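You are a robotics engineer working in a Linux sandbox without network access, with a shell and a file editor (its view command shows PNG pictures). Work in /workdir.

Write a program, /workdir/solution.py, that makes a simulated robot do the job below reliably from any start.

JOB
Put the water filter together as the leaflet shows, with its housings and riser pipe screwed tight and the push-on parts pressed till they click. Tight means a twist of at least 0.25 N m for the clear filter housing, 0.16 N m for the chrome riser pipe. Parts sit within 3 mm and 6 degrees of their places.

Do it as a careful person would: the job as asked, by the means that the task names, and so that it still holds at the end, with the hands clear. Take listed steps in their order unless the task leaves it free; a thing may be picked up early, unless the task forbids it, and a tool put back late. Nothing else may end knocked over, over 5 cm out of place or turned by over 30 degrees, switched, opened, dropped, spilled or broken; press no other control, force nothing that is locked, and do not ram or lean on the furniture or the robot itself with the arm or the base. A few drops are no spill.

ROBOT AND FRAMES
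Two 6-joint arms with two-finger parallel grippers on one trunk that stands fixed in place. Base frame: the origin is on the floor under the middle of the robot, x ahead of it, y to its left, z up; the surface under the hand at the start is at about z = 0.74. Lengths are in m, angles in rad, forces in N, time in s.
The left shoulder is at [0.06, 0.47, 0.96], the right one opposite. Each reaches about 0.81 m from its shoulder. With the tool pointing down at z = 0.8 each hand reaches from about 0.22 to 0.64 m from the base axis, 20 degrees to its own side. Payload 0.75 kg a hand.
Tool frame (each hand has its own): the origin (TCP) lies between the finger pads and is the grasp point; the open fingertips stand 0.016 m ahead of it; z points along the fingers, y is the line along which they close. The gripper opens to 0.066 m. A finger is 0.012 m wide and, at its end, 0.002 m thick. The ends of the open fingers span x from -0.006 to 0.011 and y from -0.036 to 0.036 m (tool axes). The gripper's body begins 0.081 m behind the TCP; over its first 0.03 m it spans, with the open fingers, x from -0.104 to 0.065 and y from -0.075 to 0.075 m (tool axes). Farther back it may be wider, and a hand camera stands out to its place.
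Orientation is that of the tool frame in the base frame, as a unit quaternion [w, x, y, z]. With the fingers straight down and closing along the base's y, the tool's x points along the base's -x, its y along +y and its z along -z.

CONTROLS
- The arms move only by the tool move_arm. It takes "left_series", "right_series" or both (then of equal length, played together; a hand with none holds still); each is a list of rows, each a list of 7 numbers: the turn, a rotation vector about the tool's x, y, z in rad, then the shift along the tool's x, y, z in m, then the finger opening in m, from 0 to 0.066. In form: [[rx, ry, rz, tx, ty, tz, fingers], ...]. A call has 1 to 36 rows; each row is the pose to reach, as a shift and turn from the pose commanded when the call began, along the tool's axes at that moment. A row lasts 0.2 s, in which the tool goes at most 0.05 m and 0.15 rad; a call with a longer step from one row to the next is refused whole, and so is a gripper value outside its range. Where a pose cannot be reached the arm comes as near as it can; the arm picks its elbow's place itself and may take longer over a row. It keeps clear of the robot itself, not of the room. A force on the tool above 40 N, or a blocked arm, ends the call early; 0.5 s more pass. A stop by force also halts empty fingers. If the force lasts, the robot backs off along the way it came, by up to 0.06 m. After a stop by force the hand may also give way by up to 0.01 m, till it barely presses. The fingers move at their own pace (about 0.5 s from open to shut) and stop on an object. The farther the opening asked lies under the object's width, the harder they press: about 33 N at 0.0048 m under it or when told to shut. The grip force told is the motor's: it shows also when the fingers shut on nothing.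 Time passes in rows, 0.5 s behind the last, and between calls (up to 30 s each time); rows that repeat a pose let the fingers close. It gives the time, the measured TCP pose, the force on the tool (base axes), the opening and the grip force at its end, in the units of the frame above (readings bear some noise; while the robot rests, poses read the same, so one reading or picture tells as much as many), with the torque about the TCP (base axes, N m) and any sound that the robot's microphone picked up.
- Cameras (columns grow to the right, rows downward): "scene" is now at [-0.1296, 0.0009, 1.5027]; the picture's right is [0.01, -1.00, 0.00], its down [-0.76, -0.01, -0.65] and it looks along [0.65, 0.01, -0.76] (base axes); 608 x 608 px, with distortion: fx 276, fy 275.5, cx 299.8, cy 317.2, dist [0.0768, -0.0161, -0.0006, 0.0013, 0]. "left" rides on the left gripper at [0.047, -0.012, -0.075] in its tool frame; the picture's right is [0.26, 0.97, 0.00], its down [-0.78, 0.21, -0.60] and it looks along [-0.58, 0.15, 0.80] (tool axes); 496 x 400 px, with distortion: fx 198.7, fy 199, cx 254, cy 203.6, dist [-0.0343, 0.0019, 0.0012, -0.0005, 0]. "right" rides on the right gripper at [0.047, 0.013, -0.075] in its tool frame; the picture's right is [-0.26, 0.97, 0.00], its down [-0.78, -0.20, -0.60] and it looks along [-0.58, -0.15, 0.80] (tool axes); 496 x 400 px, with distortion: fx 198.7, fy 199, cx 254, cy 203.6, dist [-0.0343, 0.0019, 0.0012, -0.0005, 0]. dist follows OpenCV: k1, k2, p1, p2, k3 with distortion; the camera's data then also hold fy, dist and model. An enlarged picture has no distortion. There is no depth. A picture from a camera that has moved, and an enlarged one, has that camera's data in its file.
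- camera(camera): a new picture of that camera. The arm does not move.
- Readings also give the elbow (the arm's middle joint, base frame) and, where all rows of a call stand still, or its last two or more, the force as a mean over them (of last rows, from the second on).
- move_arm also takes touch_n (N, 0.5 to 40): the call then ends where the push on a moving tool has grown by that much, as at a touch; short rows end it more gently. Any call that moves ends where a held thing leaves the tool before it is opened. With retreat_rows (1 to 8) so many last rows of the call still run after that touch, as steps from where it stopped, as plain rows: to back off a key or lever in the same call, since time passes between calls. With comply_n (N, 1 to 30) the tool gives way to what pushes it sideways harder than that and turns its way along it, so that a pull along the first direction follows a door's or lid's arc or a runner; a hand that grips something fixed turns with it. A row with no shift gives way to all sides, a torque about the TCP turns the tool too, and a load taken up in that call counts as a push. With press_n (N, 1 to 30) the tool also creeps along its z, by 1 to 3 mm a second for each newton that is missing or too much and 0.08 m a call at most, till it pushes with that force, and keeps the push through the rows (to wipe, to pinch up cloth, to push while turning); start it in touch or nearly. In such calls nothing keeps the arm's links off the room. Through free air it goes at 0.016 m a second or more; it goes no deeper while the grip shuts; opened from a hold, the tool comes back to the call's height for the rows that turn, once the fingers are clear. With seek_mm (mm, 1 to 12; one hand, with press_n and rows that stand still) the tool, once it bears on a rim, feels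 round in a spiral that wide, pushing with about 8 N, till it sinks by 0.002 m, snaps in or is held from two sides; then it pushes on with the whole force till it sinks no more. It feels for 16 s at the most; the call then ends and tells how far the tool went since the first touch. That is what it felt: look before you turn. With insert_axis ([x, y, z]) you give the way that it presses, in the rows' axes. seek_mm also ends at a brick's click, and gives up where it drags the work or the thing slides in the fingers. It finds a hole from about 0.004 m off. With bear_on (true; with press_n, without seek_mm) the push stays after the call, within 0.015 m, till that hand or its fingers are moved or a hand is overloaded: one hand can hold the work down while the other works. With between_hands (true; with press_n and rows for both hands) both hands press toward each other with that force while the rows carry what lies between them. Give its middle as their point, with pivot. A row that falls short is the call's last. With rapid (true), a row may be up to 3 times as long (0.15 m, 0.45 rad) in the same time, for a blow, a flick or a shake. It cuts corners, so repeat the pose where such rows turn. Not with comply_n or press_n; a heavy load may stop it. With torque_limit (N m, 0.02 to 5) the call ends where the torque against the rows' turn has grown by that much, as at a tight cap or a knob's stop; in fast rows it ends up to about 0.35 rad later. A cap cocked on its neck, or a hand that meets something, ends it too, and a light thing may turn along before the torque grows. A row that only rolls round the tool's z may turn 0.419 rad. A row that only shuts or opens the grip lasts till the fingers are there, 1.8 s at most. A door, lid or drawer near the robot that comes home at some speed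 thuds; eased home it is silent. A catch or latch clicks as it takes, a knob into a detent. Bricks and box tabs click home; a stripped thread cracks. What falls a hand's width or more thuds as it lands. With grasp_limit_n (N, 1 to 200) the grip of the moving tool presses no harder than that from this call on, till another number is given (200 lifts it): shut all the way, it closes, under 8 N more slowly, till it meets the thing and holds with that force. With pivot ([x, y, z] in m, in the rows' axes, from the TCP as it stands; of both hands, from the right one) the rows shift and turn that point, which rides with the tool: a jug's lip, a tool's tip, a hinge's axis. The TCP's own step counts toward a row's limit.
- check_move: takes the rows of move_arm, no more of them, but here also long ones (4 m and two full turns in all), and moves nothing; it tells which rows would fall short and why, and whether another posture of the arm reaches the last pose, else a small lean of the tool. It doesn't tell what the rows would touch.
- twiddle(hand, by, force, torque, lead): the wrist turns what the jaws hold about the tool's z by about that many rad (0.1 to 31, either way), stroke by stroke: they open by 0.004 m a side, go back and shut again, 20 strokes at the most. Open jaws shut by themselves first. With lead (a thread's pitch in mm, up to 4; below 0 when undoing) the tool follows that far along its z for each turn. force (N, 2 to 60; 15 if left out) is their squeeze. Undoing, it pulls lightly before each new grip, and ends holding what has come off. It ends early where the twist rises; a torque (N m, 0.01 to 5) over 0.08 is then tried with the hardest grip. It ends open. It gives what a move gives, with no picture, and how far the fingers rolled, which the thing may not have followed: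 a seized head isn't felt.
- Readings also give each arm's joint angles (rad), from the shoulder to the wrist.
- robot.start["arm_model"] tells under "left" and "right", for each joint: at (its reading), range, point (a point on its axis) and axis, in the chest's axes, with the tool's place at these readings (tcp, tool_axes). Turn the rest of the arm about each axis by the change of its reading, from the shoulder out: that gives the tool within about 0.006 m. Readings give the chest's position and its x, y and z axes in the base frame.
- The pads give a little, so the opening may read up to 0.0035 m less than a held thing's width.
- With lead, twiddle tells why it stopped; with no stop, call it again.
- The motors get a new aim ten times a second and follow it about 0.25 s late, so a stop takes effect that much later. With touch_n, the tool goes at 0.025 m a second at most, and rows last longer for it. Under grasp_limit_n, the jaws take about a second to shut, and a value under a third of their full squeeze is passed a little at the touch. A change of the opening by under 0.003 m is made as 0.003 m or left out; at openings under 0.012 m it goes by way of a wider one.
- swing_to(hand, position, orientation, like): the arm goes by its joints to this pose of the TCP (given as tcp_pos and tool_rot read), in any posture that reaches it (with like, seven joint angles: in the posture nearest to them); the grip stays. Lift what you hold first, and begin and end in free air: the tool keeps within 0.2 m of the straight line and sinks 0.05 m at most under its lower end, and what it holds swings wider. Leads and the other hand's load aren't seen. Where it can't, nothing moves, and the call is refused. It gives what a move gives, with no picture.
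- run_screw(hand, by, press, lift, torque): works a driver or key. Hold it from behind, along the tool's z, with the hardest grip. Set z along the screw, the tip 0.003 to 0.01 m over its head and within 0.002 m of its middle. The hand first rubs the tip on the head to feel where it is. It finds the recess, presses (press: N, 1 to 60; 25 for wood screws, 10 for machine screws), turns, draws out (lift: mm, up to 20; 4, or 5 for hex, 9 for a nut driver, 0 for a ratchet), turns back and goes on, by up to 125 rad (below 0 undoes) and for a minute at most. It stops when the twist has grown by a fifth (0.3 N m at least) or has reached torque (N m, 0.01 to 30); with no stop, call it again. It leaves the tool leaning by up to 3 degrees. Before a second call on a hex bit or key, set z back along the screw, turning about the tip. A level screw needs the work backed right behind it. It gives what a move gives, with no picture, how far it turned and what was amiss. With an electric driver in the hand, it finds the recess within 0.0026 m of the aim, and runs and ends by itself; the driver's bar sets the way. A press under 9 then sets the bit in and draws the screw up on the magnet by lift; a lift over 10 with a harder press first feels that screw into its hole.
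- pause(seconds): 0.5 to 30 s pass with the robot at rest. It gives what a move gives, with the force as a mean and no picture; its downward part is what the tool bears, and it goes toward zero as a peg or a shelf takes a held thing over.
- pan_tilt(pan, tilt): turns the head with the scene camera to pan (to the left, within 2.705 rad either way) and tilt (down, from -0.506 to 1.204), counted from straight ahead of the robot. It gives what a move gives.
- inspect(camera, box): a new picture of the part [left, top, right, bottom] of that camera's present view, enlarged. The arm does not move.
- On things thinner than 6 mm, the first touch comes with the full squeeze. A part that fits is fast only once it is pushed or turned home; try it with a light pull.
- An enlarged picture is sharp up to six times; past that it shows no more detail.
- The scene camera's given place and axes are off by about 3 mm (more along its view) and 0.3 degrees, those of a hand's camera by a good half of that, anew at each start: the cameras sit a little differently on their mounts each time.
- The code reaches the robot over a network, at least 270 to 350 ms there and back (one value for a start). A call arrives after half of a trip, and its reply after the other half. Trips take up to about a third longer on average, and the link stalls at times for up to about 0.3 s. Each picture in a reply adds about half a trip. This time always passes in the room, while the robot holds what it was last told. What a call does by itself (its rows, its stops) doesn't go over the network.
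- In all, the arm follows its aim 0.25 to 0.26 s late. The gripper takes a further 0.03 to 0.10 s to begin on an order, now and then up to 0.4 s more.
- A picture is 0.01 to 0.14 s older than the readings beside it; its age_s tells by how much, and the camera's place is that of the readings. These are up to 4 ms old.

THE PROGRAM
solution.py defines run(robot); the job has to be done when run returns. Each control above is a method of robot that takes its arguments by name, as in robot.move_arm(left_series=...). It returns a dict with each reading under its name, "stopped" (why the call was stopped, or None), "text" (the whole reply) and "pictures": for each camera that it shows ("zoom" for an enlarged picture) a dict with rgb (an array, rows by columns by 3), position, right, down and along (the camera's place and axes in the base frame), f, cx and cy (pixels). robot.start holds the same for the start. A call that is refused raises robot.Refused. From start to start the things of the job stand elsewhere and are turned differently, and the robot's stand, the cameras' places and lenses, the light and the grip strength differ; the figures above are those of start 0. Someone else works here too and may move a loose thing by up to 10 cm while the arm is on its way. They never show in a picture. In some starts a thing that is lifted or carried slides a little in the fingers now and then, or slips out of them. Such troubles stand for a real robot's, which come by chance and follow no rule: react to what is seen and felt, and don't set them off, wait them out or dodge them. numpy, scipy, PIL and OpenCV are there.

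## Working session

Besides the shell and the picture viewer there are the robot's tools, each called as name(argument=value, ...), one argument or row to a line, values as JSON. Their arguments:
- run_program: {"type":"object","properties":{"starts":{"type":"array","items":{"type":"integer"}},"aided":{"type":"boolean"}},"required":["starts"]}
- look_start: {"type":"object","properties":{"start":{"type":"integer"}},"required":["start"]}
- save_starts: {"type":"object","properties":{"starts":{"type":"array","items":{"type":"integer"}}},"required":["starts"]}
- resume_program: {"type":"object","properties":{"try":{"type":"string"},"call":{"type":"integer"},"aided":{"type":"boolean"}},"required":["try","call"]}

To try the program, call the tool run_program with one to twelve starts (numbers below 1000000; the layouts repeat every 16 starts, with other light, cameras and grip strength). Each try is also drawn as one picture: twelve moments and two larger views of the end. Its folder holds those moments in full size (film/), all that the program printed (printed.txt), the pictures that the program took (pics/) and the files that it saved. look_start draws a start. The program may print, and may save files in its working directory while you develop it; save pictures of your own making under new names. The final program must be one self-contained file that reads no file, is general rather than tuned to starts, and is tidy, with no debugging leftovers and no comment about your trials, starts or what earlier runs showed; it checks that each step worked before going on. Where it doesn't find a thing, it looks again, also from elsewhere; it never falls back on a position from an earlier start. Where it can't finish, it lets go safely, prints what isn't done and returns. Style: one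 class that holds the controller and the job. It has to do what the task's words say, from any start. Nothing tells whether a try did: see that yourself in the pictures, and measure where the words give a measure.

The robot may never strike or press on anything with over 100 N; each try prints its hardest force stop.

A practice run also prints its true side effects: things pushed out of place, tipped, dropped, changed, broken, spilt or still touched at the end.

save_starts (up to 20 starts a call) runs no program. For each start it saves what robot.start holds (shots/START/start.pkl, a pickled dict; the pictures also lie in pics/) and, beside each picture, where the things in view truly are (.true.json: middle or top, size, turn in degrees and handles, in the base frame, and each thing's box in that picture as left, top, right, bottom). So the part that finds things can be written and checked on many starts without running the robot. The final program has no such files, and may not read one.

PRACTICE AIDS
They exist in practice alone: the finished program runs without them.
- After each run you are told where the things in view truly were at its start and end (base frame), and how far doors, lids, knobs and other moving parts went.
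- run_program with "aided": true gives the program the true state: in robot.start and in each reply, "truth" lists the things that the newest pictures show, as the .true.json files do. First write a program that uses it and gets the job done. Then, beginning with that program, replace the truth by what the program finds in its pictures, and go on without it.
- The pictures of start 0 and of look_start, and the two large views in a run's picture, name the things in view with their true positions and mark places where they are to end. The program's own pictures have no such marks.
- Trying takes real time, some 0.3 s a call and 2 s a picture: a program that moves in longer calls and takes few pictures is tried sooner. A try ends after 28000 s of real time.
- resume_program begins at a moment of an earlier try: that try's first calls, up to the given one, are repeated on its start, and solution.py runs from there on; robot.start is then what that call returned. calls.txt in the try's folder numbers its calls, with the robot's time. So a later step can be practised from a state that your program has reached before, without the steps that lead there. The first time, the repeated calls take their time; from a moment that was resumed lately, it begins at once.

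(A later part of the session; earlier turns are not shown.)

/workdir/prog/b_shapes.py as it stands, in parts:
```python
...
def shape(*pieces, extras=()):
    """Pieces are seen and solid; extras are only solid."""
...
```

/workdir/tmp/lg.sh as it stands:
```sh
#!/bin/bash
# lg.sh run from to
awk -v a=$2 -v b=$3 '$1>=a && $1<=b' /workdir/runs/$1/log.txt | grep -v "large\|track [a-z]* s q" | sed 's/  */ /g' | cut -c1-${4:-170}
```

```bash
cd /workdir && grep -n "    def " prog/f_job.py | sed 's/    def //' | cut -d'(' -f1 | tr '\n' ' '; sed -n '/    def rests/,/    def next_plan/p' prog/f_job.py; sed -n 880,893p runs/051_start67/calls.txt
```

```text
6:__init__ 23:note 31:base 35:tool 40:joints 45:camera_pose 51:things 60:loose 65:resync 78:drive 94:follow 106:move 109:settle 119:pushing 126:press 130:relax 134:grip 138:grips 141:backed 146:let_go 153:route 162:    rising 181:travel 191:park 196:effort 213:present_view 222:picture 236:screen 248:sight 267:views_of_seat 279:faces 284:look 301:calibrate 316:paints_of 331:survey_table 354:shift_base 358:doubt_base 361:examine 375:find 388:survey 408:grasp_costs 413:seat_costs 417:rests 438:plan 464:next_plan 466:    order 481:take 508:measure_load 529:put_down 539:insert 543:    seat 546:    hover 569:lower 586:push_home 615:plan_strokes 634:twist 639:turn 644:    tools 680:seat_of 695:check 701:screw 711:secure 731:reach_cost 744:plan_drag 769:plan_boss_grip 781:drag 805:advance 824:free_hands 832:review 847:recover 857:set_aside 866:prepare 874:run 896:finish     def rests(self, part, maps, hands):
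        """Ways to put a part down on free, level places within easy reach of these hands: (pose, how unsteady)."""
        places = grid(np.arange(max(self.front + 0.02, DECK[0] + 0.11), 0.7, 0.015), np.arange(-0.5, 0.5, 0.015), [0])
        places[:, 2] = maps[-2][cells(places)]
        level = np.isclose(maps[2], TABLE) | (abs(maps[2] - TABLE - 0.008) < 0.0015)
        room = np.minimum(*[cv2.distanceTransform(np.uint8(area), cv2.DIST_L2, 5)[cells(places)] * CELL + spare
                            for area, spare in ((level, 0.015), (maps[2] < TABLE + 0.013, 0))])
        cost = np.where(room > 0.03, -2 * np.minimum(room - part.shape.radius, 0.07), np.inf)
        far = np.max([norm(places[:, :2] - SHOULDER[hand][:2]) for hand in hands], 0)
        cost += abs(far - 0.4) + 5 * over(far - 0.68) + 2 * over(self.front + 0.06 - places[:, 0])
        for _ in range(6):
            if cost.min() == np.inf:
                return
            spot = places[cost.argmin()]
            cost[norm(places - spot) < 0.06] = np.inf
            for turn, span, _ in RESTS[part.kind]:
                for T in at(*spot) @ rz(np.arange(0, max(span, 0.1), PI / 6)) @ laid(part.shape, turn):
                    points = apply(T, part.shape.hull)
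                    if depth_in(maps[6], points) < 0.0015 and points[:, 0].min() > self.front - 0.005:
                        yield T, round(1 - turn[2, 2]) * (4 if part.kind == "knob" else 1)

    def plan(self, step, part, detour):
        """The best way to take a part to its seat; a detour may first put it down once or twice, to grip it anew."""
        kind, maps = part.kind, obstacles(self.things(part))
        places, plans = self.seat_costs(step, maps), []
        flips = [np.eye(4)] + [at(z=0.08) @ rx(PI)] * (HOLDS[kind] is CARTRIDGE_HOLDS)
        for T in part.pose @ np.array(flips):
            picks = self.grasp_costs(kind, T, maps)
            plans.append(SimpleNamespace(**best_pair(kind, picks, places), start=T, rest=None))
            hands = {min(HANDS, key=lambda hand: costs[hand].min()) for costs in (picks, places)}
            if not detour or min(picks[hand].min() for hand in HANDS) == np.inf:
                continue
            rests = [(rest, unsteady, self.grasp_costs(kind, rest, maps, hands=hands))
                     for rest, unsteady in self.rests(part, maps, hands)]
            goals = places
            for _ in range(2 * bool(rests)):
                onward = []
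                for rest, unsteady, there in rests:
                    first, remaining = best_pair(kind, picks, there), best_pair(kind, there, goals)["cost"] + 1 + unsteady
                    first["cost"] += remaining
                    plans.append(SimpleNamespace(**first, start=T, rest=rest))
                    onward.append({hand: there[hand] + remaining + 2 for hand in hands})
                goals = {hand: np.min([costs[hand] for costs in onward], 0) for hand in hands}
        best = min(plans, key=lambda plan: plan.cost)
        best.step, best.part = step, part
        return best

    def next_plan(self, steps):
880 1549.4 s move_arm
881 1549.8 s inspect
882 1550.4 s inspect
883 1552.5 s move_arm
884 1554.0 s move_arm
885 1555.3 s move_arm
886 1556.4 s move_arm
887 1558.4 s move_arm
888 1565.9 s move_arm
889 1571.2 s move_arm
890 1571.6 s inspect
891 1572.1 s inspect
892 1578.1 s move_arm
893 1578.4 s inspect
```

```bash
cd /workdir && R=runs/051_start67; python - <<'E'
import cv2,numpy as np,glob,os
R='runs/051_start67'
ims=[cv2.imread(f'{R}/ov/{n}_riser.jpg') for n in ('0874','0882','0891')]
w=max(i.shape[1] for i in ims); print([i.shape for i in ims])
cv2.imwrite('tmp/a.png',np.vstack([np.pad(i,((0,0),(0,w-i.shape[1]),(0,0))) for i in ims]))
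E
ls $R/pics | awk -F_ '$1>=880 && $1<=990' | grep png | tr '\n' ' '; grep -n "^RESTS\|^HOLDS\|^RISER\|^NEW\|^[A-Z_]*_HOLDS" -A6 prog/e_grasps.py | head -90; sed -n '/^RISER/,/^SPOUT/p' prog/b_shapes.py
```

```text
[(360, 720, 3), (360, 720, 3), (360, 720, 3)]
880_zoom.png 889_zoom.png 890_zoom.png 891_zoom.png 893_zoom.png 894_zoom.png 904_zoom.png 905_zoom.png 906_zoom.png 908_zoom.png 909_zoom.png 910_zoom.png 925_zoom.png 926_zoom.png 927_zoom.png 928_zoom.png 929_zoom.png 930_zoom.png 931_zoom.png 932_zoom.png 933_zoom.png 934_zoom.png 936_zoom.png 937_zoom.png 944_zoom.png 945_zoom.png 954_zoom.png 955_zoom.png 957_zoom.png 958_zoom.png 959_zoom.png 960_zoom.png 961_zoom.png 962_zoom.png 963_zoom.png 964_zoom.png 965_zoom.png 967_zoom.png 969_zoom.png 971_zoom.png 972_zoom.png 973_zoom.png 974_zoom.png 975_zoom.png 976_zoom.png 977_zoom.png 979_zoom.png 980_zoom.png 981_zoom.png 982_zoom.png 983_zoom.png 985_zoom.png 987_zoom.png 988_zoom.png 989_zoom.png 10:CARTRIDGE_HOLDS = [(0.064, 0.0286, 0), (0.045, 0.0286, 0.4), (0.072, 0.0286, 0.8)]
11:HOLDS = {
12-    "ring": [(-0.001, 0.004, 0), (0.001, 0.004, 0.7), (0.003, 0.004, 1.2)],
13-    "white": CARTRIDGE_HOLDS, "black": CARTRIDGE_HOLDS, "green": CARTRIDGE_HOLDS,
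14-    "housing": [(0.062, 0.0508, 0), (0.046, 0.0508, 0.4)],
15-    "connector": [(0.019, 0.018, 0), (0.022, 0.018, 0.3)],
16-    "riser": [(0.05, 0.015, 0), (0.066, 0.015, 0.3), (0.034, 0.015, 0.4)],
17-    "spout": [(0.007, 0.024, 0), (0.013, 0.024, 0), (0.019, 0.024, 0), (0.033, 0.007, 2)],
```

View /workdir/tmp/a.png

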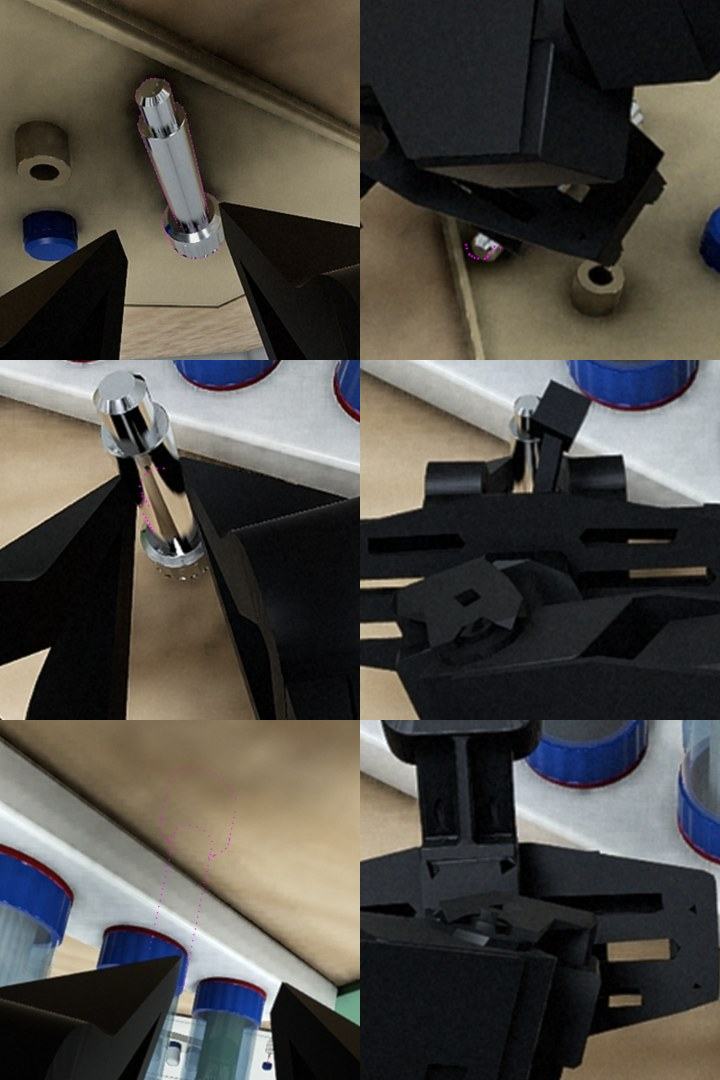

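```bash
cd /workdir && sed -n 63,212p prog/f_job.py
```

```text
    # ------------------------------------------------------------ moving

    def resync(self, hand):
        """Makes the robot's aim known again, by sending the arm to where it is, or else a little higher."""
        arm = self.arms[hand]
        for rise in (0, 0.015, 0.04):
            q = arm.q + np.linalg.pinv(jacobian(hand, arm.q), 0.02) @ [0, 0, 0, rise / 2, 0, rise]
            arm.command, arm.bias = q + slack(hand, q)[0], np.zeros(6)
            T = forward(hand, arm.command)
            with suppress(self.robot.Refused):
                return self.note(self.robot.swing_to(
                    hand=hand, position=T[:3, 3].tolist(), like=np.insert(arm.command, 2, 0).tolist(),
                    orientation=np.roll(Rotation.from_matrix(T[:3, :3]).as_quat(), 1).tolist()))
        raise RuntimeError(f"the {hand} arm is stuck")

    def drive(self, hand, commands, **options):
        """Plays joint commands as rows of tool poses."""
        arm, stops = self.arms[hand], np.array([self.arms[hand].command, *commands])
        if np.isnan(stops).any():
            raise RuntimeError(f"a pose is out of the {hand} arm's reach")
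        counts = strides(forward(hand, stops)).astype(int) + 1
        rows = np.concatenate([np.linspace(a, b, count + 1)[1:] for a, b, count in zip(stops, stops[1:], counts)])
        for batch in np.array_split(rows, (len(rows) + 35) // 36):
            series = size_of(inv(forward(hand, arm.command)) @ forward(hand, batch))
            self.note(self.robot.move_arm(**{hand + "_series": np.insert(series, 6, arm.opening, 1).tolist()}, **options))
            arm.command, stopped = batch[-1], self.reading["stopped"]
            arm.halted = bool(stopped)
            if stopped or "out of reach" in self.reading["text"]:
                self.resync(hand)
                raise RuntimeError(stopped or f"the {hand} arm fell short")

    def follow(self, hand, path, learn=0.0):
        """Takes the joints along a path, leading each by its sag, its friction and what earlier misses taught."""
        arm, commands = self.arms[hand], []
        sag, friction = slack(hand, arm.q)
        side = np.clip((arm.command - arm.q - sag - arm.bias) / friction, -1, 1)
        for before, q in zip([arm.q, *path], path):
            side = np.clip(side + (q - before) / 0.0006, -1, 1)
            sag, friction = slack(hand, q)
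            commands.append(q + sag + arm.bias + side * friction)
        self.drive(hand, commands)
        arm.bias = np.clip(arm.bias + learn * (path[-1] - arm.q), -0.008, 0.008)

    def move(self, hand, T, step=0.015, learn=0.0):
        self.follow(hand, self.joints(hand, between(self.tool(hand), T, step)), learn)

    def settle(self, hand, T, tolerance, tries=4, tip=np.zeros(3)):
        """Moves in free air until the readings agree with the pose, at this point of the tool's frame."""
        for _ in range(tries):
            miss = apply(self.tool(hand), tip) - apply(T, tip)
            if norm(miss * [1, 1, 0.5]) < tolerance and norm(size_of(inv(T) @ self.tool(hand))[:3]) < 20 * tolerance:
                break
            if abs(self.arms[hand].bias).max() > 0.0075:
                self.resync(hand)
            self.move(hand, T, learn=0.3)

    def pushing(self, hand, T, force):
        """The joint command with which the tool, held at the pose T, exerts this force."""
        q = self.joints(hand, T)
        J, (sag, friction) = jacobian(hand, q), slack(hand, q)
        side = np.clip(3 * np.linalg.solve(J, np.r_[0, 0, 0, unit(force)]), -1, 1)
        return q + sag + self.arms[hand].bias + side * friction + J[3:].T @ force / STIFFNESS

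    def press(self, hand, T, newtons):
        command = self.pushing(hand, T, -newtons * UP)
        self.drive(hand, [*np.linspace(self.arms[hand].command, command, 5)[1:], command])

    def relax(self, hand):
        arm = self.arms[hand]
        self.drive(hand, np.linspace(arm.command, arm.q + slack(hand, arm.q)[0] + arm.bias, 3)[1:])

    def grip(self, hand, opening, squeeze=200):
        self.arms[hand].opening = min(opening, WIDE)
        self.drive(hand, [self.arms[hand].command], grasp_limit_n=squeeze)

    def grips(self, hand, width):
        return max(width - 0.005, 0.0008) < self.reading[hand + "_opening"] < width + 0.003

    def backed(self, hand, tools, distance=STANDOFF):
        """Tool poses drawn back along the tool, or rather upward where that would straighten the wrist."""
        straight = ~(self.joints(hand, tools @ at(z=-STANDOFF))[..., 4:5] > 0.3)
        return at(*np.moveaxis(distance * unit(3 * straight * UP - tools[..., :3, 2]), -1, 0)) @ tools

    def let_go(self, hand, width):
        """Opens the fingers and draws them back."""
        self.relax(hand)
        self.grip(hand, width + PLAY)
        self.arms[hand].load = None
        self.move(hand, self.backed(hand, self.tool(hand)))

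    def route(self, hand, goal):
        """Joint angles that lead up, across and down to the goal, over the things on the table."""
        arm = self.arms[hand]
        points = np.r_[BODY, fingers_at(max(arm.opening - PLAY, 0))[::5]]
        if arm.load:
            points = np.r_[points, apply(inv(arm.load.grasp), arm.load.part.shape.hull[::4])]
        heights = widened(relief(self.things()), 0.028)
        roomy, best = np.maximum(heights + 0.025, CRUISE), (np.inf, None)

        def rising(q, level):
            T = self.tool(hand, q)
            ladder = self.joints(hand, at(z=np.arange(0.025, level - apply(T, points)[:, 2].min() + 0.02, 0.025)) @ T)
            return [q, *ladder[np.cumsum(strain(ladder)) < np.inf]]

        for level, arch in product((0, CRUISE, 0.89, 0.92, 0.95), (0, 0.12, 0.3)):
            up, down = rising(arm.q, level), rising(goal, level)
            share = np.linspace(0, 1, 40)[:, None]
            across = up[-1] + share * (down[-1] - up[-1]) - arch * np.sqrt(4 * share * (1 - share)) * np.eye(6)[1]
            tools = self.tool(hand, across)
            swept = np.concatenate([apply(tools, points), apply(links(hand, across)[1], FOREARM)], 1)
            depth = over(depth_in(roomy, swept)) + 10 * over(depth_in(heights, swept))
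            cost = 1000 * depth[1:] @ norm(np.diff(swept[..., :2], axis=0)).max(1) + 0.08 * len(up + down) + 3 * arch
            if cost < best[0]:
                gone = np.r_[0, np.cumsum(strides(tools))]
                marks = np.linspace(0, gone[-1], int(gone[-1] * 1.15) + 3)[1:]
                best = (cost, [*up[1:], *np.transpose([np.interp(marks, gone, joint) for joint in across.T]), *down[-2::-1]])
        return np.array(best[1])

    def travel(self, hand, T, give_way=True):
        goal, other = self.joints(hand, T), OTHER[hand]
        if np.isnan(goal).any():
            raise RuntimeError(f"a pose is out of the {hand} arm's reach")
        path = self.route(hand, goal)
        if give_way and norm(skeleton(hand, path)[:, :, None] - skeleton(other, self.arms[other].q)).min() < 0.13:
            self.park(other)
        self.arms[hand].bias = np.zeros(6)
        self.follow(hand, path)

    def park(self, hand):
        T = at(0.27, -0.6 * SIDE[hand], 1.1) @ aim(-0.3 * SIDE[hand], 0)
        if norm(self.tool(hand)[:3, 3] - T[:3, 3]) > 0.04:
            self.travel(hand, T, give_way=False)

    def effort(self, hand, tools, widths, maps, rise=0.0):
        """The cost of each tool pose, from which the arm must also be able to draw back, and to rise by so much."""
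        q = self.joints(hand, tools)
        lean = np.arccos(np.clip(-tools[..., 2, 2], -1, 1))
        off_deck = (tools[..., 0, 3] > DECK[0] + 0.06) | (tools[..., 2, 3] > 0.9)
        cost = np.where((lean < 1.42) & off_deck, strain(q) + 2 * over(lean - 0.9), np.inf)
        for T in self.arms[hand].unlucky:
            cost += 1.2 * ((norm((tools - T)[..., :3, 3]) < 0.09) & (norm((tools - T)[..., :3, :3]).max(-1) < 0.35))
        fine = cost < 8
        for others in [self.backed(hand, tools[fine])] + [at(z=rise) @ tools[fine]] * (rise > 0):
            cost[fine] += 0.3 * strain(self.joints(hand, others))
        fine = cost < 8
        cost[fine] += crowding(maps, hand, q[fine], tools[fine], np.broadcast_to(widths, cost.shape)[fine])
        return np.where(fine, cost, np.inf)

    # ------------------------------------------------------------ looking
```

```bash
cd /workdir && sed -n 481,507p prog/f_job.py; sed -n 539,614p prog/f_job.py; sed -n 112,125p prog/c_vision.py
```

```text
    def take(self, plan):
        """Picks the part up. Gives False if it lies too far from where the plan expects it."""
        hand, part, arm = plan.hand, plan.part, self.arms[plan.hand]
        arm.opening = min(plan.width + PLAY, WIDE)
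        self.travel(hand, self.backed(hand, plan.start @ plan.grasp))
        centre = apply(plan.start, part.shape.centre)
        views = self.screen([self.picture(camera, centre, 2 * part.shape.radius + 0.07) for camera in (hand, "scene")], part)
        views[0].play = 0.0003
        found = track(views, part.shape, plan.start, resting_prior(0.007, 0.003, 0.05, 0.1))
        if found.quality < 0.27 - 0.02 * min(len(part.missed), 3):
            part.pose, part.last, part.missed = None, centre, part.missed + [centre]
            raise RuntimeError(f"the {part.kind} isn't where it was")
        part.pose, T = found.pose, found.pose @ plan.grasp
        if norm(found.offset[3:]) > 0.012 or norm(found.offset[:3]) > 0.25:
            return False
        self.settle(hand, self.backed(hand, T, 0.03), 0.0012)
        self.move(hand, T, 0.008)
        self.grip(hand, 0)
        grasp = inv(part.pose) @ self.tool(hand)
        grasp = grasp @ at(y=(inv(grasp) @ plan.grasp)[1, 3])
        arm.load, part.pose, part.last = SimpleNamespace(part=part, grasp=grasp, width=plan.width), None, centre
        if self.grips(hand, plan.width):
            self.move(hand, at(z=0.04) @ self.tool(hand), 0.01)
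        if not self.grips(hand, plan.width):
            raise RuntimeError(f"the {part.kind} isn't in the fingers")
        return True

    def insert(self, hand, step, spin):
        """Brings the held part over its seat, lines it up by sight and lowers it."""
        load, slip = self.arms[hand].load, 0.004

        def seat(z):
            return self.base() @ at(step.x, 0, z) @ rz(spin)

        def hover(z, tolerance, tries):
            self.settle(hand, seat(z) @ load.grasp, tolerance, tries, inv(load.grasp)[:3, 3])

        self.look(OTHER[hand], seat(step.stops[-1])[:3, 3], 0.36, leans=(0.7, 1.0))
        self.travel(hand, seat(step.stops[0] + 0.018) @ load.grasp)
        heights = [step.stops[0] + 0.018] + [stop + 0.007 for stop in step.stops]
        for _ in range(7):
            for z in heights + heights[-1:] * 2:
                hover(z, 0.002, 2)
                views, before = self.views_of_seat(seat(z)[:3, 3], 0.2), load.grasp
                self.measure_load(hand, views, slip)
                change, slip = size_of(before @ inv(load.grasp)), 0.001
                if z == heights[-1] and norm(change[3:]) < 0.001 and norm(change[:2]) < 0.03:
                    break
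                hover(z, 0.002, 2)
            hover(step.stops[-1] + 0.003, 0.0009, 5)
            if self.lower(hand, step, seat(0)):
                load.part.seat = at(step.x, 0, step.rest) @ rz(spin)
                return
            self.move(hand, at(z=0.008) @ self.tool(hand), 0.004)
            heights, slip = heights[-1:], 0.002
        raise RuntimeError(f"the {step.kind} doesn't go on its seat")

    def lower(self, hand, step, seat):
        """Lowers the held part the last bit, and presses it if it is a push fit. Gives whether it went in."""
        grasp = self.arms[hand].load.grasp
        self.snapped = False
        self.move(hand, at(z=step.rest) @ seat @ grasp, 0.003)
        if step.kind == "ring":
            return True
        for newtons in (4, 9, 14, 19, 22) if step.shoulder else (3, 7):
            self.press(hand, at(z=step.seat if step.shoulder else step.rest) @ seat @ grasp, newtons)
            height = (self.tool(hand) @ inv(grasp))[2, 3] - TABLE - step.rest
            if self.snapped or (height < 0.0025 and not step.shoulder) or (height > 0.003 and newtons > 5):
                break
        self.relax(hand)
        self.doubt_base(0.0007)
        step.fast = self.snapped and bool(step.shoulder)
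        return step.fast or height <= 0.003

    def push_home(self, step):
        """Presses a push-on part with the fingertips on its shoulder."""
        (z, width), part = step.shoulder, step.part
        maps, options = obstacles(self.things(part)), []
        for hand, lean, roll in product(HANDS, LEANS[:6], (0, PI)):
            grasp = rz(AZIMUTHS) @ hold(z + 0.003 * np.sin(lean), lean, roll, 0.016) @ at(-0.002 * np.cos(roll) * (lean > 0))
            tools = part.pose @ grasp
            cost = self.effort(hand, tools, width, maps) + 2 * lean
            options.append((cost.min(), hand, tools[cost.argmin()]))
        cost, hand, T = min(options, key=lambda option: option[0])
        if cost == np.inf:
            raise RuntimeError(f"no hand reaches the {part.kind} to press it")
        self.arms[hand].opening, self.snapped = width + PLAY if width else 0, False
        self.travel(hand, self.backed(hand, T))
        self.views_of_seat(part.pose[:3, 3], 0.2)
        self.settle(hand, at(z=0.004) @ T @ at(z=-0.02 * bool(width)), 0.001)
        self.settle(hand, at(z=0.004) @ T, 0.001, 2)
        self.grip(hand, 0)
        self.move(hand, T, 0.002)
        for newtons in (10, 18, 24, 29, 33):
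            if not self.snapped:
                self.press(hand, at(z=-0.002) @ T, newtons)
        self.relax(hand)
        self.doubt_base(0.002)
        step.fast = self.snapped
        self.grip(hand, width + PLAY if width else 0)
        self.move(hand, at(z=0.004) @ self.tool(hand), 0.004)
        self.move(hand, self.backed(hand, self.tool(hand)))

            weight = clear / (miss ** 2 + sigma ** 2 / 4) / 4
            information = J.T @ (J * weight[:, None]) + belief
            change = np.linalg.solve(information, J.T @ (weight * found) - belief @ x)
            miss = found - J @ change
        x = x + change
    return SimpleNamespace(pose=about(centre, nudge(x)) @ T, centre=centre, offset=x[:6], cov=inv(information)[:6, :6],
                           quality=(clear * np.exp(-0.5 * (miss / 0.7) ** 2)).sum() / (len(miss) + 3), count=len(miss))


def search(view, thing, poses, reach, coarse, paints=None):
    """Slides the shape, in each pose, over the picture by up to reach pixels: (score, pose, shift), best first."""
    templates = []
    for T in poses:
        _, pixels, normals, contour = seen_edges(view, thing, T)
```

```bash
cd /workdir && tmp/lg.sh 051_start61 60 140 260 | grep -v "sight\|locate" | head -50; echo; tmp/lg.sh 051_start56 770 860 240 | grep -v "sight\|locate\|large" | head -50
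```

```text
 66 130.3 === ADVANCE ring cpu 27 ([0.437, 0.008, 0.764], 147.0)
 66 130.3 PLAN ring -0.078 left 1.1 lean0.6d az0.0 z14 spin 2.62 0.5s
 66 130.3 take 
 69 138.3 track ring ls q0.60 n54 off [ -6 -14 0] [-0.4 0.4 1. ] d=[ 2.4 0.6 -0.9] tilt 0/0 
 72 144.2 grip 0.0046 31.8
 73 146.2 insert left ring 2.617993877991495
 78 153.4 track ring slr q0.62 n98 off [-199 -91 -5] [-1.2 3.1 0.7] d=[ 0.1 -0.2 0.2] tilt 12/13 [-75. -1. 66.] t13 y-124
 78 153.4 MISHAP a pose is out of the left arm's reach
 78 153.4 recover
 78 153.4 set_aside left
 78 153.4 put_down left 
 81 161.9 track ring ls q0.65 n60 off [-6 5 0] [ 0.4 -0.2 -0.9] d=[ 4.3 0.2 -1.4] tilt 0/0 
 97 178.0 survey 
 97 178.0 === ADVANCE ring cpu 34 ([0.437, 0.008, 0.764], 147.0)
 97 178.0 PLAN ring 0.0 left 0.2 lean0.2d az0.3 z15 spin 2.36 0.5s
 97 178.0 take 
 100 191.2 track ring ls q0.60 n103 off [-5 -2 0] [-1. 0.3 0.9] d=[ 2.3 0.7 -1.2] tilt 0/0 
 103 197.1 grip 0.0038 32.5
 104 199.0 insert left ring 2.356194490192345
 109 208.2 track ring slr q0.63 n116 off [ 1 26 0] [-0.2 0.8 -3.2] d=[ 0.5 -0.4 1. ] tilt 1/1 [ 3. -1. 60.] t1 y-132
 114 213.2 track ring slr q0.62 n111 off [ 1 -2 0] [-0.1 0.1 -0. ] d=[ 0.3 -0.1 0.4] tilt 0/1 [ 1. -1. 53.] t1 y-132
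 115 216.8 lower left ring 
 119 222.6 secure ring
 119 222.6 seat_of ring 0.03
 122 222.6 track ring slr q0.67 n107 off [-7 16 0] [ 0.3 -0.1 0.1] d=[ 0.3 -0.1 0.1] tilt 1/0 [ 0. 0. 32.] t0 y-130
 122 222.6 === ADVANCE ring cpu 37 ([0.437, 0.008, 0.764], 147.0)
 122 222.6 PLAN ring -0.078 left 1.8 lean0.6d az0.3 z14 spin 2.88 0.2s
 122 222.6 take 
 125 229.7 track ring ls q0.64 n64 off [ -4 -12 0] [-1.3 0. 1.4] d=[ 3.5 0.6 -1.5] tilt 0/0 
 129 236.6 unsettled [ 1.4 -0.8 2. ] tol 1.2 q [ 61. 19. 263. -177. 48. 267.] err [-0.6 -6.3 -0.8 -3.8 0.3 2. ] bias [ 1. 0.6 1. -3.4 -0.9 6. ] lead [ 3.2 -5.9 -4.3 -4.7 -0.1 7.4]
 130 238.8 STOP move_arm stopped in row 4 (left hand): the force on the tool passed its limit at 54 N (the readings are from after the stop); the commanded pose is now the measured one | stops so far: 1, the hardest at 54 N stopped in row 4 (left hand): the fo
 130 238.8 resync left [ 1. 0.6 1. -3.4 -0.9 6. ]
 131 239.8 MISHAP stopped in row 4 (left hand): the force on the tool passed its limit at 54 N (the readings are from after the stop); the commanded pose is now the measured one
 131 239.8 recover

 777 1394.1 turned housing dz 0.5 twist |0.04| 0.08 -0.16 -0.11 |-0.07| 0.2 0.4 |0.05| 0.47 |-0.05| 0.47
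 777 1394.1 seat_of housing 0.0335
 779 1394.1 track housing sr q0.42 n143 off [1 4 0] [0.3 0.1 0. ] d=[ 0.7 -0.2 0. ] tilt 0/0 [-77. -1. 79.] t0 y-156
 779 1394.1 === ADVANCE connector cpu 79 ([0.479, -0.067, 0.764], 160.0)
 779 1394.1 PLAN connector -0.136 right 4.5 lean0.8u az0.3 z28 spin -1.57 0.1s
 779 1394.1 take 
 780 1402.8 STOP move_arm None | right hand out of reach, approached as far as the arm can: row 27 (row 27: the arm would meet the robot's body; short by 0.015 m and 0.0 rad)
 780 1402.8 resync right [0. 0. 0. 0. 0. 0.]
 781 1403.9 MISHAP the right arm fell short
 781 1403.9 recover
 791 1408.0 survey 
 796 1427.9 === ADVANCE connector cpu 90 ([0.479, -0.067, 0.764], 160.0)
 796 1427.9 PLAN connector -0.136 right 5.7 lean0.8u az0.3 z28 spin -1.57 0.1s
 796 1427.9 take 
 797 1435.6 STOP move_arm None | right hand out of reach, approached as far as the arm can: row 22 (row 22: the arm would meet the robot's body; short by 0.015 m and 0.0 rad)
 797 1435.6 resync right [0. 0. 0. 0. 0. 0.]
 798 1436.8 MISHAP the right arm fell short
 798 1436.8 recover
 808 1440.9 survey 
 808 1440.9 === ADVANCE connector cpu 94 ([0.479, -0.067, 0.764], 160.0)
 808 1440.9 PLAN connector -0.136 right 5.7 lean1.2u az0.3 z21 spin -0.26 rest 0.9s
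 808 1440.9 take 
 811 1454.2 track connector rs q0.57 n39 off [ 1 6 -3] [-1.6 1.7 -1.5] d=[-0.7 1. -2.1] tilt 89/90 
 816 1462.7 grip 0.0 25.9
 816 1462.7 MISHAP the connector isn't in the fingers
 816 1462.7 recover
 829 1470.6 survey 
 830 1470.6 === ADVANCE connector cpu 100 ([0.479, -0.067, 0.764], 160.0)
 830 1470.6 PLAN connector -0.136 right 5.9 lean1.4d az0.0 z24 spin 0.00 rest 1.0s
 830 1470.6 take 
 833 1488.7 track connector rs q0.61 n72 off [0 1 0] [-2.8 1.5 1.2] d=[34.7 54. -2. ] tilt 89/90 
 836 1494.5 grip 0.0165 33.5
 837 1496.4 put_down right 
 841 1505.9 track connector rs q0.49 n36 off [-1 -2 0] [-0.7 -0. 0.4] d=[-16.6 261.4 21.7] tilt 89/90 
 846 1514.4 === ADVANCE connector cpu 102 ([0.479, -0.067, 0.764], 160.0)
 846 1514.4 PLAN connector -0.136 right 2.1 lean1.0d az0.0 z29 spin -1.31 0.1s
 846 1514.4 take 
 849 1517.5 track connector rs q0.58 n72 off [ 1 2 -1] [-0.2 -1. -1. ] d=[-15.2 259.8 -9. ] tilt 90/90 
 852 1523.6 grip 0.0165 33.5
 853 1525.5 insert right connector -1.3089969389957474
 859 1538.8 track connector slr q0.55 n69 off [-17 8 0] [-0.1 -0.5 -0.7] d=[290.7 287.5 67.3] tilt 1/90 
```

```bash
cd /workdir && cat prog/e_grasps.py; sed -n '/^def strain/,/^def [a-r]/p' prog/a_geometry.py | head -30; grep -n "DECK" prog/*.py | cut -c1-170
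```

```text
# ---------------------------------------------------------------- grasps

STANDOFF, CRUISE = 0.065, 0.86
AZIMUTHS = np.arange(24) * PI / 12
LEANS = (0, 0.2, 0.4, 0.6, 0.8, 1.0, 1.2, 1.4)

# Where a part can be held: height, width, and how much less good that is than the best hold.
CARTRIDGE_HOLDS = [(0.064, 0.0286, 0), (0.045, 0.0286, 0.4), (0.072, 0.0286, 0.8)]
HOLDS = {
    "ring": [(-0.001, 0.004, 0), (0.001, 0.004, 0.7), (0.003, 0.004, 1.2)],
    "white": CARTRIDGE_HOLDS, "black": CARTRIDGE_HOLDS, "green": CARTRIDGE_HOLDS,
    "housing": [(0.062, 0.0508, 0), (0.046, 0.0508, 0.4)],
    "connector": [(0.019, 0.018, 0), (0.022, 0.018, 0.3)],
    "riser": [(0.05, 0.015, 0), (0.066, 0.015, 0.3), (0.034, 0.015, 0.4)],
    "spout": [(0.007, 0.024, 0), (0.013, 0.024, 0), (0.019, 0.024, 0), (0.033, 0.007, 2)],
    "knob": [(0.009, 0.0256, 0)],
}


def hold(z, lean, roll, reach, y=0.0):
    """The tool in a part's frame, when the part's axis passes between the pads, reach beyond the TCP."""
    return at(0, y, z) @ aim(0, lean, roll) @ at(-0.003, 0, -reach)


@lru_cache(maxsize=None)
def grasps(kind):
    """All the ways to hold a part, each at all azimuths: tool poses in its frame, widths and costs."""
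    leans = {"ring": LEANS[1:6], "knob": np.arange(0, 3.1, 0.2)}.get(kind, LEANS)
    reaches = {"ring": (0.016,), "housing": (0.002,)}.get(kind, (0.005, 0.0085, 0.012))
    found = []
    for (z, width, cost), lean, roll, reach in product(HOLDS[kind], leans, (0, PI), reaches):
        poses = rz(AZIMUTHS) @ hold(z, lean, roll, reach, 0.0245 * (kind == "ring"))
        points = apply(inv(poses if kind == "spout" else poses[:1]), SHAPES[kind].hull)
        clash = (in_gripper(points, width + 0.003, 0) | in_gripper(points, width + PLAY, 0)).any(1)
        cost += 0.4 * lean + 12 * (reach - reaches[0]) + 1.2e4 * (reach - reaches[0]) ** 2
        if not clash.all():
            found.append((poses, width, np.where(clash, np.inf, np.full(len(poses), cost))))
    return [np.array(column) for column in zip(*found)]


def obstacles(things):
    """The map of heights, widened by several margins (mm)."""
    heights = relief(things)
    return {margin: widened(heights, margin / 1000) for margin in (-2, 2, 6, 14, 28)}


def depth_in(heights, points):
    """How far the deepest of each set of points lies in the map."""
    return (heights[cells(points)] - points[..., 2]).max(-1)


def crowding(maps, hand, q, tools, widths):
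    """How close the arm comes to other things in each of these poses; infinite where it would hit them."""
    body = np.concatenate([apply(tools, BODY), apply(links(hand, q)[1], FOREARM)], -2)
    cost = np.where(depth_in(maps[14], body) > -0.006, np.inf, 0.7 * (depth_in(maps[28], body) > -0.02))
    free = np.isfinite(cost)
    fingers = apply(tools[free], fingers_at(widths[free]))
    where = cells(fingers)
    depth = {margin: (maps[margin][where] - fingers[..., 2]).max(-1) for margin in (-2, 2, 6, 14)}
    cost[free] += (np.where(depth[-2] > 0.0015, np.inf, 0) + 0.4 * (depth[2] > -0.0015)
                   + np.clip((depth[2] - 0.001) * 1200, 0, 5) + np.clip((depth[6] - 0.002) * 200, 0, 1.2)
                   + np.clip((depth[14] - 0.003) * 50, 0, 0.4))
    return cost


def best_pair(kind, picks, places):
    """The best hand and grasp for a pick and a place, and how the part is spun about its axis at the place.

    The spout alone isn't round, and stays as it is pressed on, so it is never spun.
    """
    poses, widths, costs = grasps(kind)
    spins = wrap(AZIMUTHS - AZIMUTHS[:, None])
    barred = np.where((kind == "spout") & (spins != 0), np.inf, 0)
    totals = {hand: (costs + picks[hand])[:, :, None] + places[hand][:, None] + barred for hand in picks if hand in places}
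    hand = min(totals, key=lambda hand: totals[hand].min())
    k, before, after = np.unravel_index(totals[hand].argmin(), totals[hand].shape)
    return {"cost": totals[hand].min(), "hand": hand, "grasp": poses[k, before], "width": widths[k], "spin": spins[before, after]}


def best_stretch(costs, lengths):
    """The run of samples that best combines length and ease: (cost, first index, last index)."""
    options = [(costs[k:k + n + 1].max() + costs[k:k + n + 1].mean() + 14 / n, k, k + n)
               for n in lengths for k in range(len(costs) - n)]
    return min(options)


# ---------------------------------------------------------------- the job

def fitting(kind, x, stops, rest, seat, **ways):
    """A step. Heights of the part's foot over the table: where it meets things, where it rests, where it ends.

    reach is how far from a shoulder its seat may lie; behind is the same for a seat behind the housings.
    """
    return SimpleNamespace(kind=kind, x=x, stops=stops, rest=rest, seat=seat,
                           **{"reach": 0.69, "behind": 0.69, "pitch": 0, "strokes": (), "shoulder": None, **ways})


def strokes(z, width, reach, angle, squeeze, tight=None):
    """Turning by a grip at this height; it ends after angle, or when the twist stays above tight (N m)."""
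    return SimpleNamespace(z=z, width=width, reach=reach, angle=angle, squeeze=squeeze, tight=tight)


LEAFLET_STEPS = [
    [fitting("ring", x, (0.044,), 0.0475, 0.030) for x in BOSS_X],
    [fitting(colour, x, (0.048,), 0.030, 0.030) for colour, x in zip(("white", "black", "green"), BOSS_X)],
    [fitting("housing", x, (0.11, 0.044), 0.0425, 0.0335, reach=0.67, pitch=0.003,
             strokes=[strokes(0.06, 0.0508, 0.002, 17.8, 20), strokes(0.06, 0.0508, 0.002, 9, 26, 0.26)])
     for x in BOSS_X],
    [fitting("connector", SOCKET_X, (0.044,), 0.035, 0.0325, behind=0.5, shoulder=(0.028, 0.01))],
    [fitting("riser", STUD_X, (0.042,), 0.036, 0.030, reach=0.68, behind=0.44, pitch=0.0015,
             strokes=[strokes(0.062, 0.015, 0.003, 24, 20), strokes(0.01, 0.0276, 0.009, 9, 200, 0.18)])],
    [fitting("spout", STUD_X, (0.118,), 0.1085, 0.1065, shoulder=(0.0275, 0.007))],
    [fitting("knob", STUD_X, (0.1435,), 0.135, 0.133, shoulder=(0.016, 0))],
]
PIVOT_X, BOSS_WIDTH = 0.145, 0.0426

# The unknowns: the base's place and turn, the scene camera's error, and for each arm the errors of its joints,
# of its camera's mount and of its shoulder's place.
SLOTS = {"scene": slice(3, 9), "left": slice(9, 24), "right": slice(24, 39)}
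DOUBT = np.r_[10, 10, 30, 5, 5, 5, 3, 3, 5, [25, 10, 12, 45, 45, 45, 3, 3, 3, 1.5, 1.5, 2, 2, 2, 2] * 2] / 1000
DRIFT = np.r_[0.15, 0.15, 0.8, np.zeros(6), [0.3, 0.3, 0.3, 0.6, 0.6, 0.6, *np.zeros(9)] * 2] / 1000

# The scene camera's enlarged pictures of the table: middle and size. The last one fills the gaps.
TILES = [(0.405, y, 0.42) for y in (0.39, 0.13, -0.13, -0.39)] + [(0.72, y, 0.51) for y in (0.35, 0, -0.35)] + [(0.6, 0, 1.7)]
PLAUSIBLE, SURE = 1.3, 1.8
# The joints' friction blurs the twist: only a reading of so many times the mark shows that a thread is tight.
BEYOND_DOUBT = 1.35
MOST_MOVES, MOST_MISHAPS = 70, 16
def strain(q):
    """How awkward a posture is; infinite where the joints can't take it."""
    cost = (over(0.9 - q[..., 2]) * 4 + over(0.45 - q[..., 4]) * 5 + over(q[..., 4] - 1.8) * 3
            + over(abs(q[..., 3]) - 1.2) * 0.6 + over(abs(q[..., 5]) - 2.6) * 2 + over(q[..., 1] - 1.05) * 6)
    return np.where(((q > JOINT_LOW) & (q < JOINT_HIGH)).all(-1), cost, np.inf)


def nearest_hand(point):
prog/d_survey.py:7:DECK = np.array([0.174, 0, 0.85])
prog/d_survey.py:17:    heights[:cells(DECK)[0]] = DECK[2]
prog/f_job.py:19:        self.props, self.assembly, self.built_in, self.front, self.drags = [], BASE, [], DECK[0], 0
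prog/f_job.py:200:        off_deck = (tools[..., 0, 3] > DECK[0] + 0.06) | (tools[..., 2, 3] > 0.9)
prog/f_job.py:419:        places = grid(np.arange(max(self.front + 0.02, DECK[0] + 0.11), 0.7, 0.015), np.arange(-0.5, 0.5, 0.015), [0])
```

```bash
cd /workdir && sed -n '/^STIFFNESS/p;/^def slack/,/^def strides/p;/^def jacobian/,/^def [a-i]/p' prog/a_geometry.py | head -60; cat tmp/lib.py | head -20; grep -h "STOP.*force" runs/04[1-9]_*/log.txt runs/051_*/log.txt | cut -c1-330; tmp/lg.sh 047_start36 1 2000 200 | grep -B6 "STOP.*force" | cut -c1-200
```

```text
STIFFNESS = np.array([72, 255, 380, 100, 130, 10])
def jacobian(hand, q):
    """Turn and shift of the tool for each joint's turn."""
    axes, points, tool = joint_axes(hand, q)
    return np.vstack([axes.T, np.cross(axes, tool[:3, 3] - points).T])


def slack(hand, q):
def slack(hand, q):
    """By how much each joint's command has to lead it: against its load, and against friction."""
    """By how much each joint's command has to lead it: against its load, and against friction."""
    axes, points, tool = joint_axes(hand, q)
    axes, points, tool = joint_axes(hand, q)
    masses = [(0.8, points[1] + 0.75 * (points[2] - points[1]), 1),
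    masses = [(0.8, points[1] + 0.75 * (points[2] - points[1]), 1),
              (0.75, points[2] + 0.62 * (points[3] - points[2]), 2),
              (0.75, points[2] + 0.62 * (points[3] - points[2]), 2),
              (0.85, apply(tool, np.array([-0.01, 0, -0.115])), 5)]
              (0.85, apply(tool, np.array([-0.01, 0, -0.115])), 5)]
    load = sum((axes * np.cross(centre - points, -9.81 * mass * UP)).sum(1) * (np.arange(6) <= last)
    load = sum((axes * np.cross(centre - points, -9.81 * mass * UP)).sum(1) * (np.arange(6) <= last)
               for mass, centre, last in masses)
               for mass, centre, last in masses)
    sag = np.array([0, 4.2, 0, 0, 0, 0]) - np.array([0, 3.15, 1.7, 12, 12, 12]) * load
    sag = np.array([0, 4.2, 0, 0, 0, 0]) - np.array([0, 3.15, 1.7, 12, 12, 12]) * load
    friction = np.array([1.7, 7.4, 5, 4, 4.8, 2.8]) + np.array([0, 0.85, 0.6, 0, 0, 0]) * abs(load)
    friction = np.array([1.7, 7.4, 5, 4, 4.8, 2.8]) + np.array([0, 0.85, 0.6, 0, 0, 0]) * abs(load)
    return sag / 1000, friction / 1000
    return sag / 1000, friction / 1000




# The gripper's body as boxes in the tool frame (mm): x from, x to, half width in y, z from, z to.
# The gripper's body as boxes in the tool frame (mm): x from, x to, half width in y, z from, z to.
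GRIPPER = np.array([[-39, 31, 24, -100, -56], [-27, 27, 77, -98, -70], [25, 63, 25, -92, -66],
GRIPPER = np.array([[-39, 31, 24, -100, -56], [-27, 27, 77, -98, -70], [25, 63, 25, -92, -66],
                    [-113, -35, 27, -132, -91], [-32, 32, 32, -215, -98]]) / 1000
                    [-113, -35, 27, -132, -91], [-32, 32, 32, -215, -98]]) / 1000




def finger_section(z):
def finger_section(z):
    """A finger's extent in x and its thickness at this place along the tool."""
    back = np.clip((0.016 - z) / 0.064, 0, 1)
    return -0.002 - 0.025 * back, 0.008 + 0.019 * back, np.minimum(0.002 + 0.0346 * back, 0.03)


def in_gripper(points, opening, margin):
    x, y, z = points[..., 0], abs(points[..., 1]), points[..., 2]
    low, high, thick = finger_section(z)
    hit = ((z < 0.016 + margin) & (z > -0.07) & (x > low - margin) & (x < high + margin)
           & (y > opening / 2 - margin) & (y < opening / 2 + thick + margin))
    for x0, x1, half, z0, z1 in GRIPPER + 2 * margin * np.array([-1, 1, 1, -1, 1]):
        hit |= (x > x0) & (x < x1) & (y < half) & (z > z0) & (z < z1)
    return hit


import pickle,glob,sys,time,os
os.environ['OMP_NUM_THREADS']=os.environ['OPENBLAS_NUM_THREADS']='1'
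for f in sorted(glob.glob('/workdir/prog/[a-f]_*.py')): exec(compile(open(f).read(),f,'exec'))
from PIL import Image
np.set_printoptions(precision=1,suppress=True,linewidth=200)
DIRS=sorted(glob.glob('/workdir/runs/02[78]*'))
def load(i): return pickle.load(open(DIRS[i]+'/data.pkl','rb'))
def draw(view,thing,T,im=None,k=1,col=(255,0,0)):
    im=cv2.resize(view.rgb,None,fx=k,fy=k,interpolation=cv2.INTER_CUBIC) if im is None else im
    P,uv,n,c=seen_edges(view,thing,T)
    for v in uv.reshape(-1,2): im[int(round((v[1]+.5)*k-.5)),int(round((v[0]+.5)*k-.5))]=col
    return im
KEY={'base':'base','ring':'ring','white s':'white','black':'black','green m':'green','clear':'housing','riser':'riser','spout':'spout','knob':'knob','connector':'connector','green h':'gboard','beige':'bboard'}
def kind(t): return [v for k,v in KEY.items() if k in t['name']].__add__([t['name']])[0]
NAMED = {**SHAPES, 'BASE': BASE, 'GB': GREEN_BOARD, 'BB': BEIGE_BOARD, 'LEAF': LEAFLET}
class U_(pickle.Unpickler):
    def persistent_load(s, k): return NAMED[k]
def state(p):
    J=FilterJob.__new__(FilterJob); vars(J).update(U_(open('/workdir/runs/'+p,'rb')).load()); J.robot=SimpleNamespace(Refused=KeyError)
    for new, old in zip(sum(LEAFLET_STEPS, []), sum(J.steps, [])): vars(old).update(vars(new))
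  91  161.6   STOP move_arm stopped in row 4 (right hand): the force on the tool passed its limit at 40 N (the readings are from after the stop); the commanded pose is now the measured one | stops so far: 1, the hardest at 40 N stopped in row 4 (right hand): the force on the tool passed its limit at 40 N (the readings are from a
 201  325.8   STOP move_arm stopped in row 1 (left hand): the force on the tool passed its limit at 40 N (the readings are from after the stop); the commanded pose is now the measured one | stops so far: 2, the hardest at 40 N stopped in row 1 (left hand): the force on the tool passed its limit at 40 N (the readings are from aft
 130  238.8   STOP move_arm stopped in row 4 (left hand): the force on the tool passed its limit at 54 N (the readings are from after the stop); the commanded pose is now the measured one | stops so far: 1, the hardest at 54 N stopped in row 4 (left hand): the force on the tool passed its limit at 54 N (the readings are from aft
 68 127.8 drag -1 0.36 right 
 72 137.2 sight left True q0.55 n191 off [ 3.4 -0.3 1.2 1. 0. 1.8]
 74 141.7 resync right [ 0.9 0.1 4.3 -5.4 -1.9 7.9]
 78 147.0 grip 0.0 26.1
 84 151.3 === ADVANCE ring cpu 30 ([0.535, -0.057, 0.764], -168.0)
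 84 151.3 drag -1 0.36 right 
 91 161.6 STOP move_arm stopped in row 4 (right hand): the force on the tool passed its limit at 40 N (the readings are from after the stop); the commanded pose is now the measured one | stops so far:
--
 191 313.3 seat_of ring 0.03
 194 313.3 track ring slr q0.59 n104 off [ 1 -3 0] [-0.1 -0.5 0.5] d=[0.2 0.5 0.5] tilt 0/0 [79. 0. 32.] t0 y157
 194 313.3 === ADVANCE ring cpu 42 ([0.509, -0.002, 0.764], -147.0)
 194 313.3 PLAN ring -0.078 left 2.2 lean0.6d az0.3 z14 spin 1.83 0.0s
 194 313.3 take 
 197 319.4 track ring ls q0.62 n63 off [ -9 -20 0] [-0.4 0.6 -0. ] d=[ 1.6 1. -0.5] tilt 0/0 
 201 325.8 STOP move_arm stopped in row 1 (left hand): the force on the tool passed its limit at 40 N (the readings are from after the stop); the commanded pose is now the measured one | stops so far:
```

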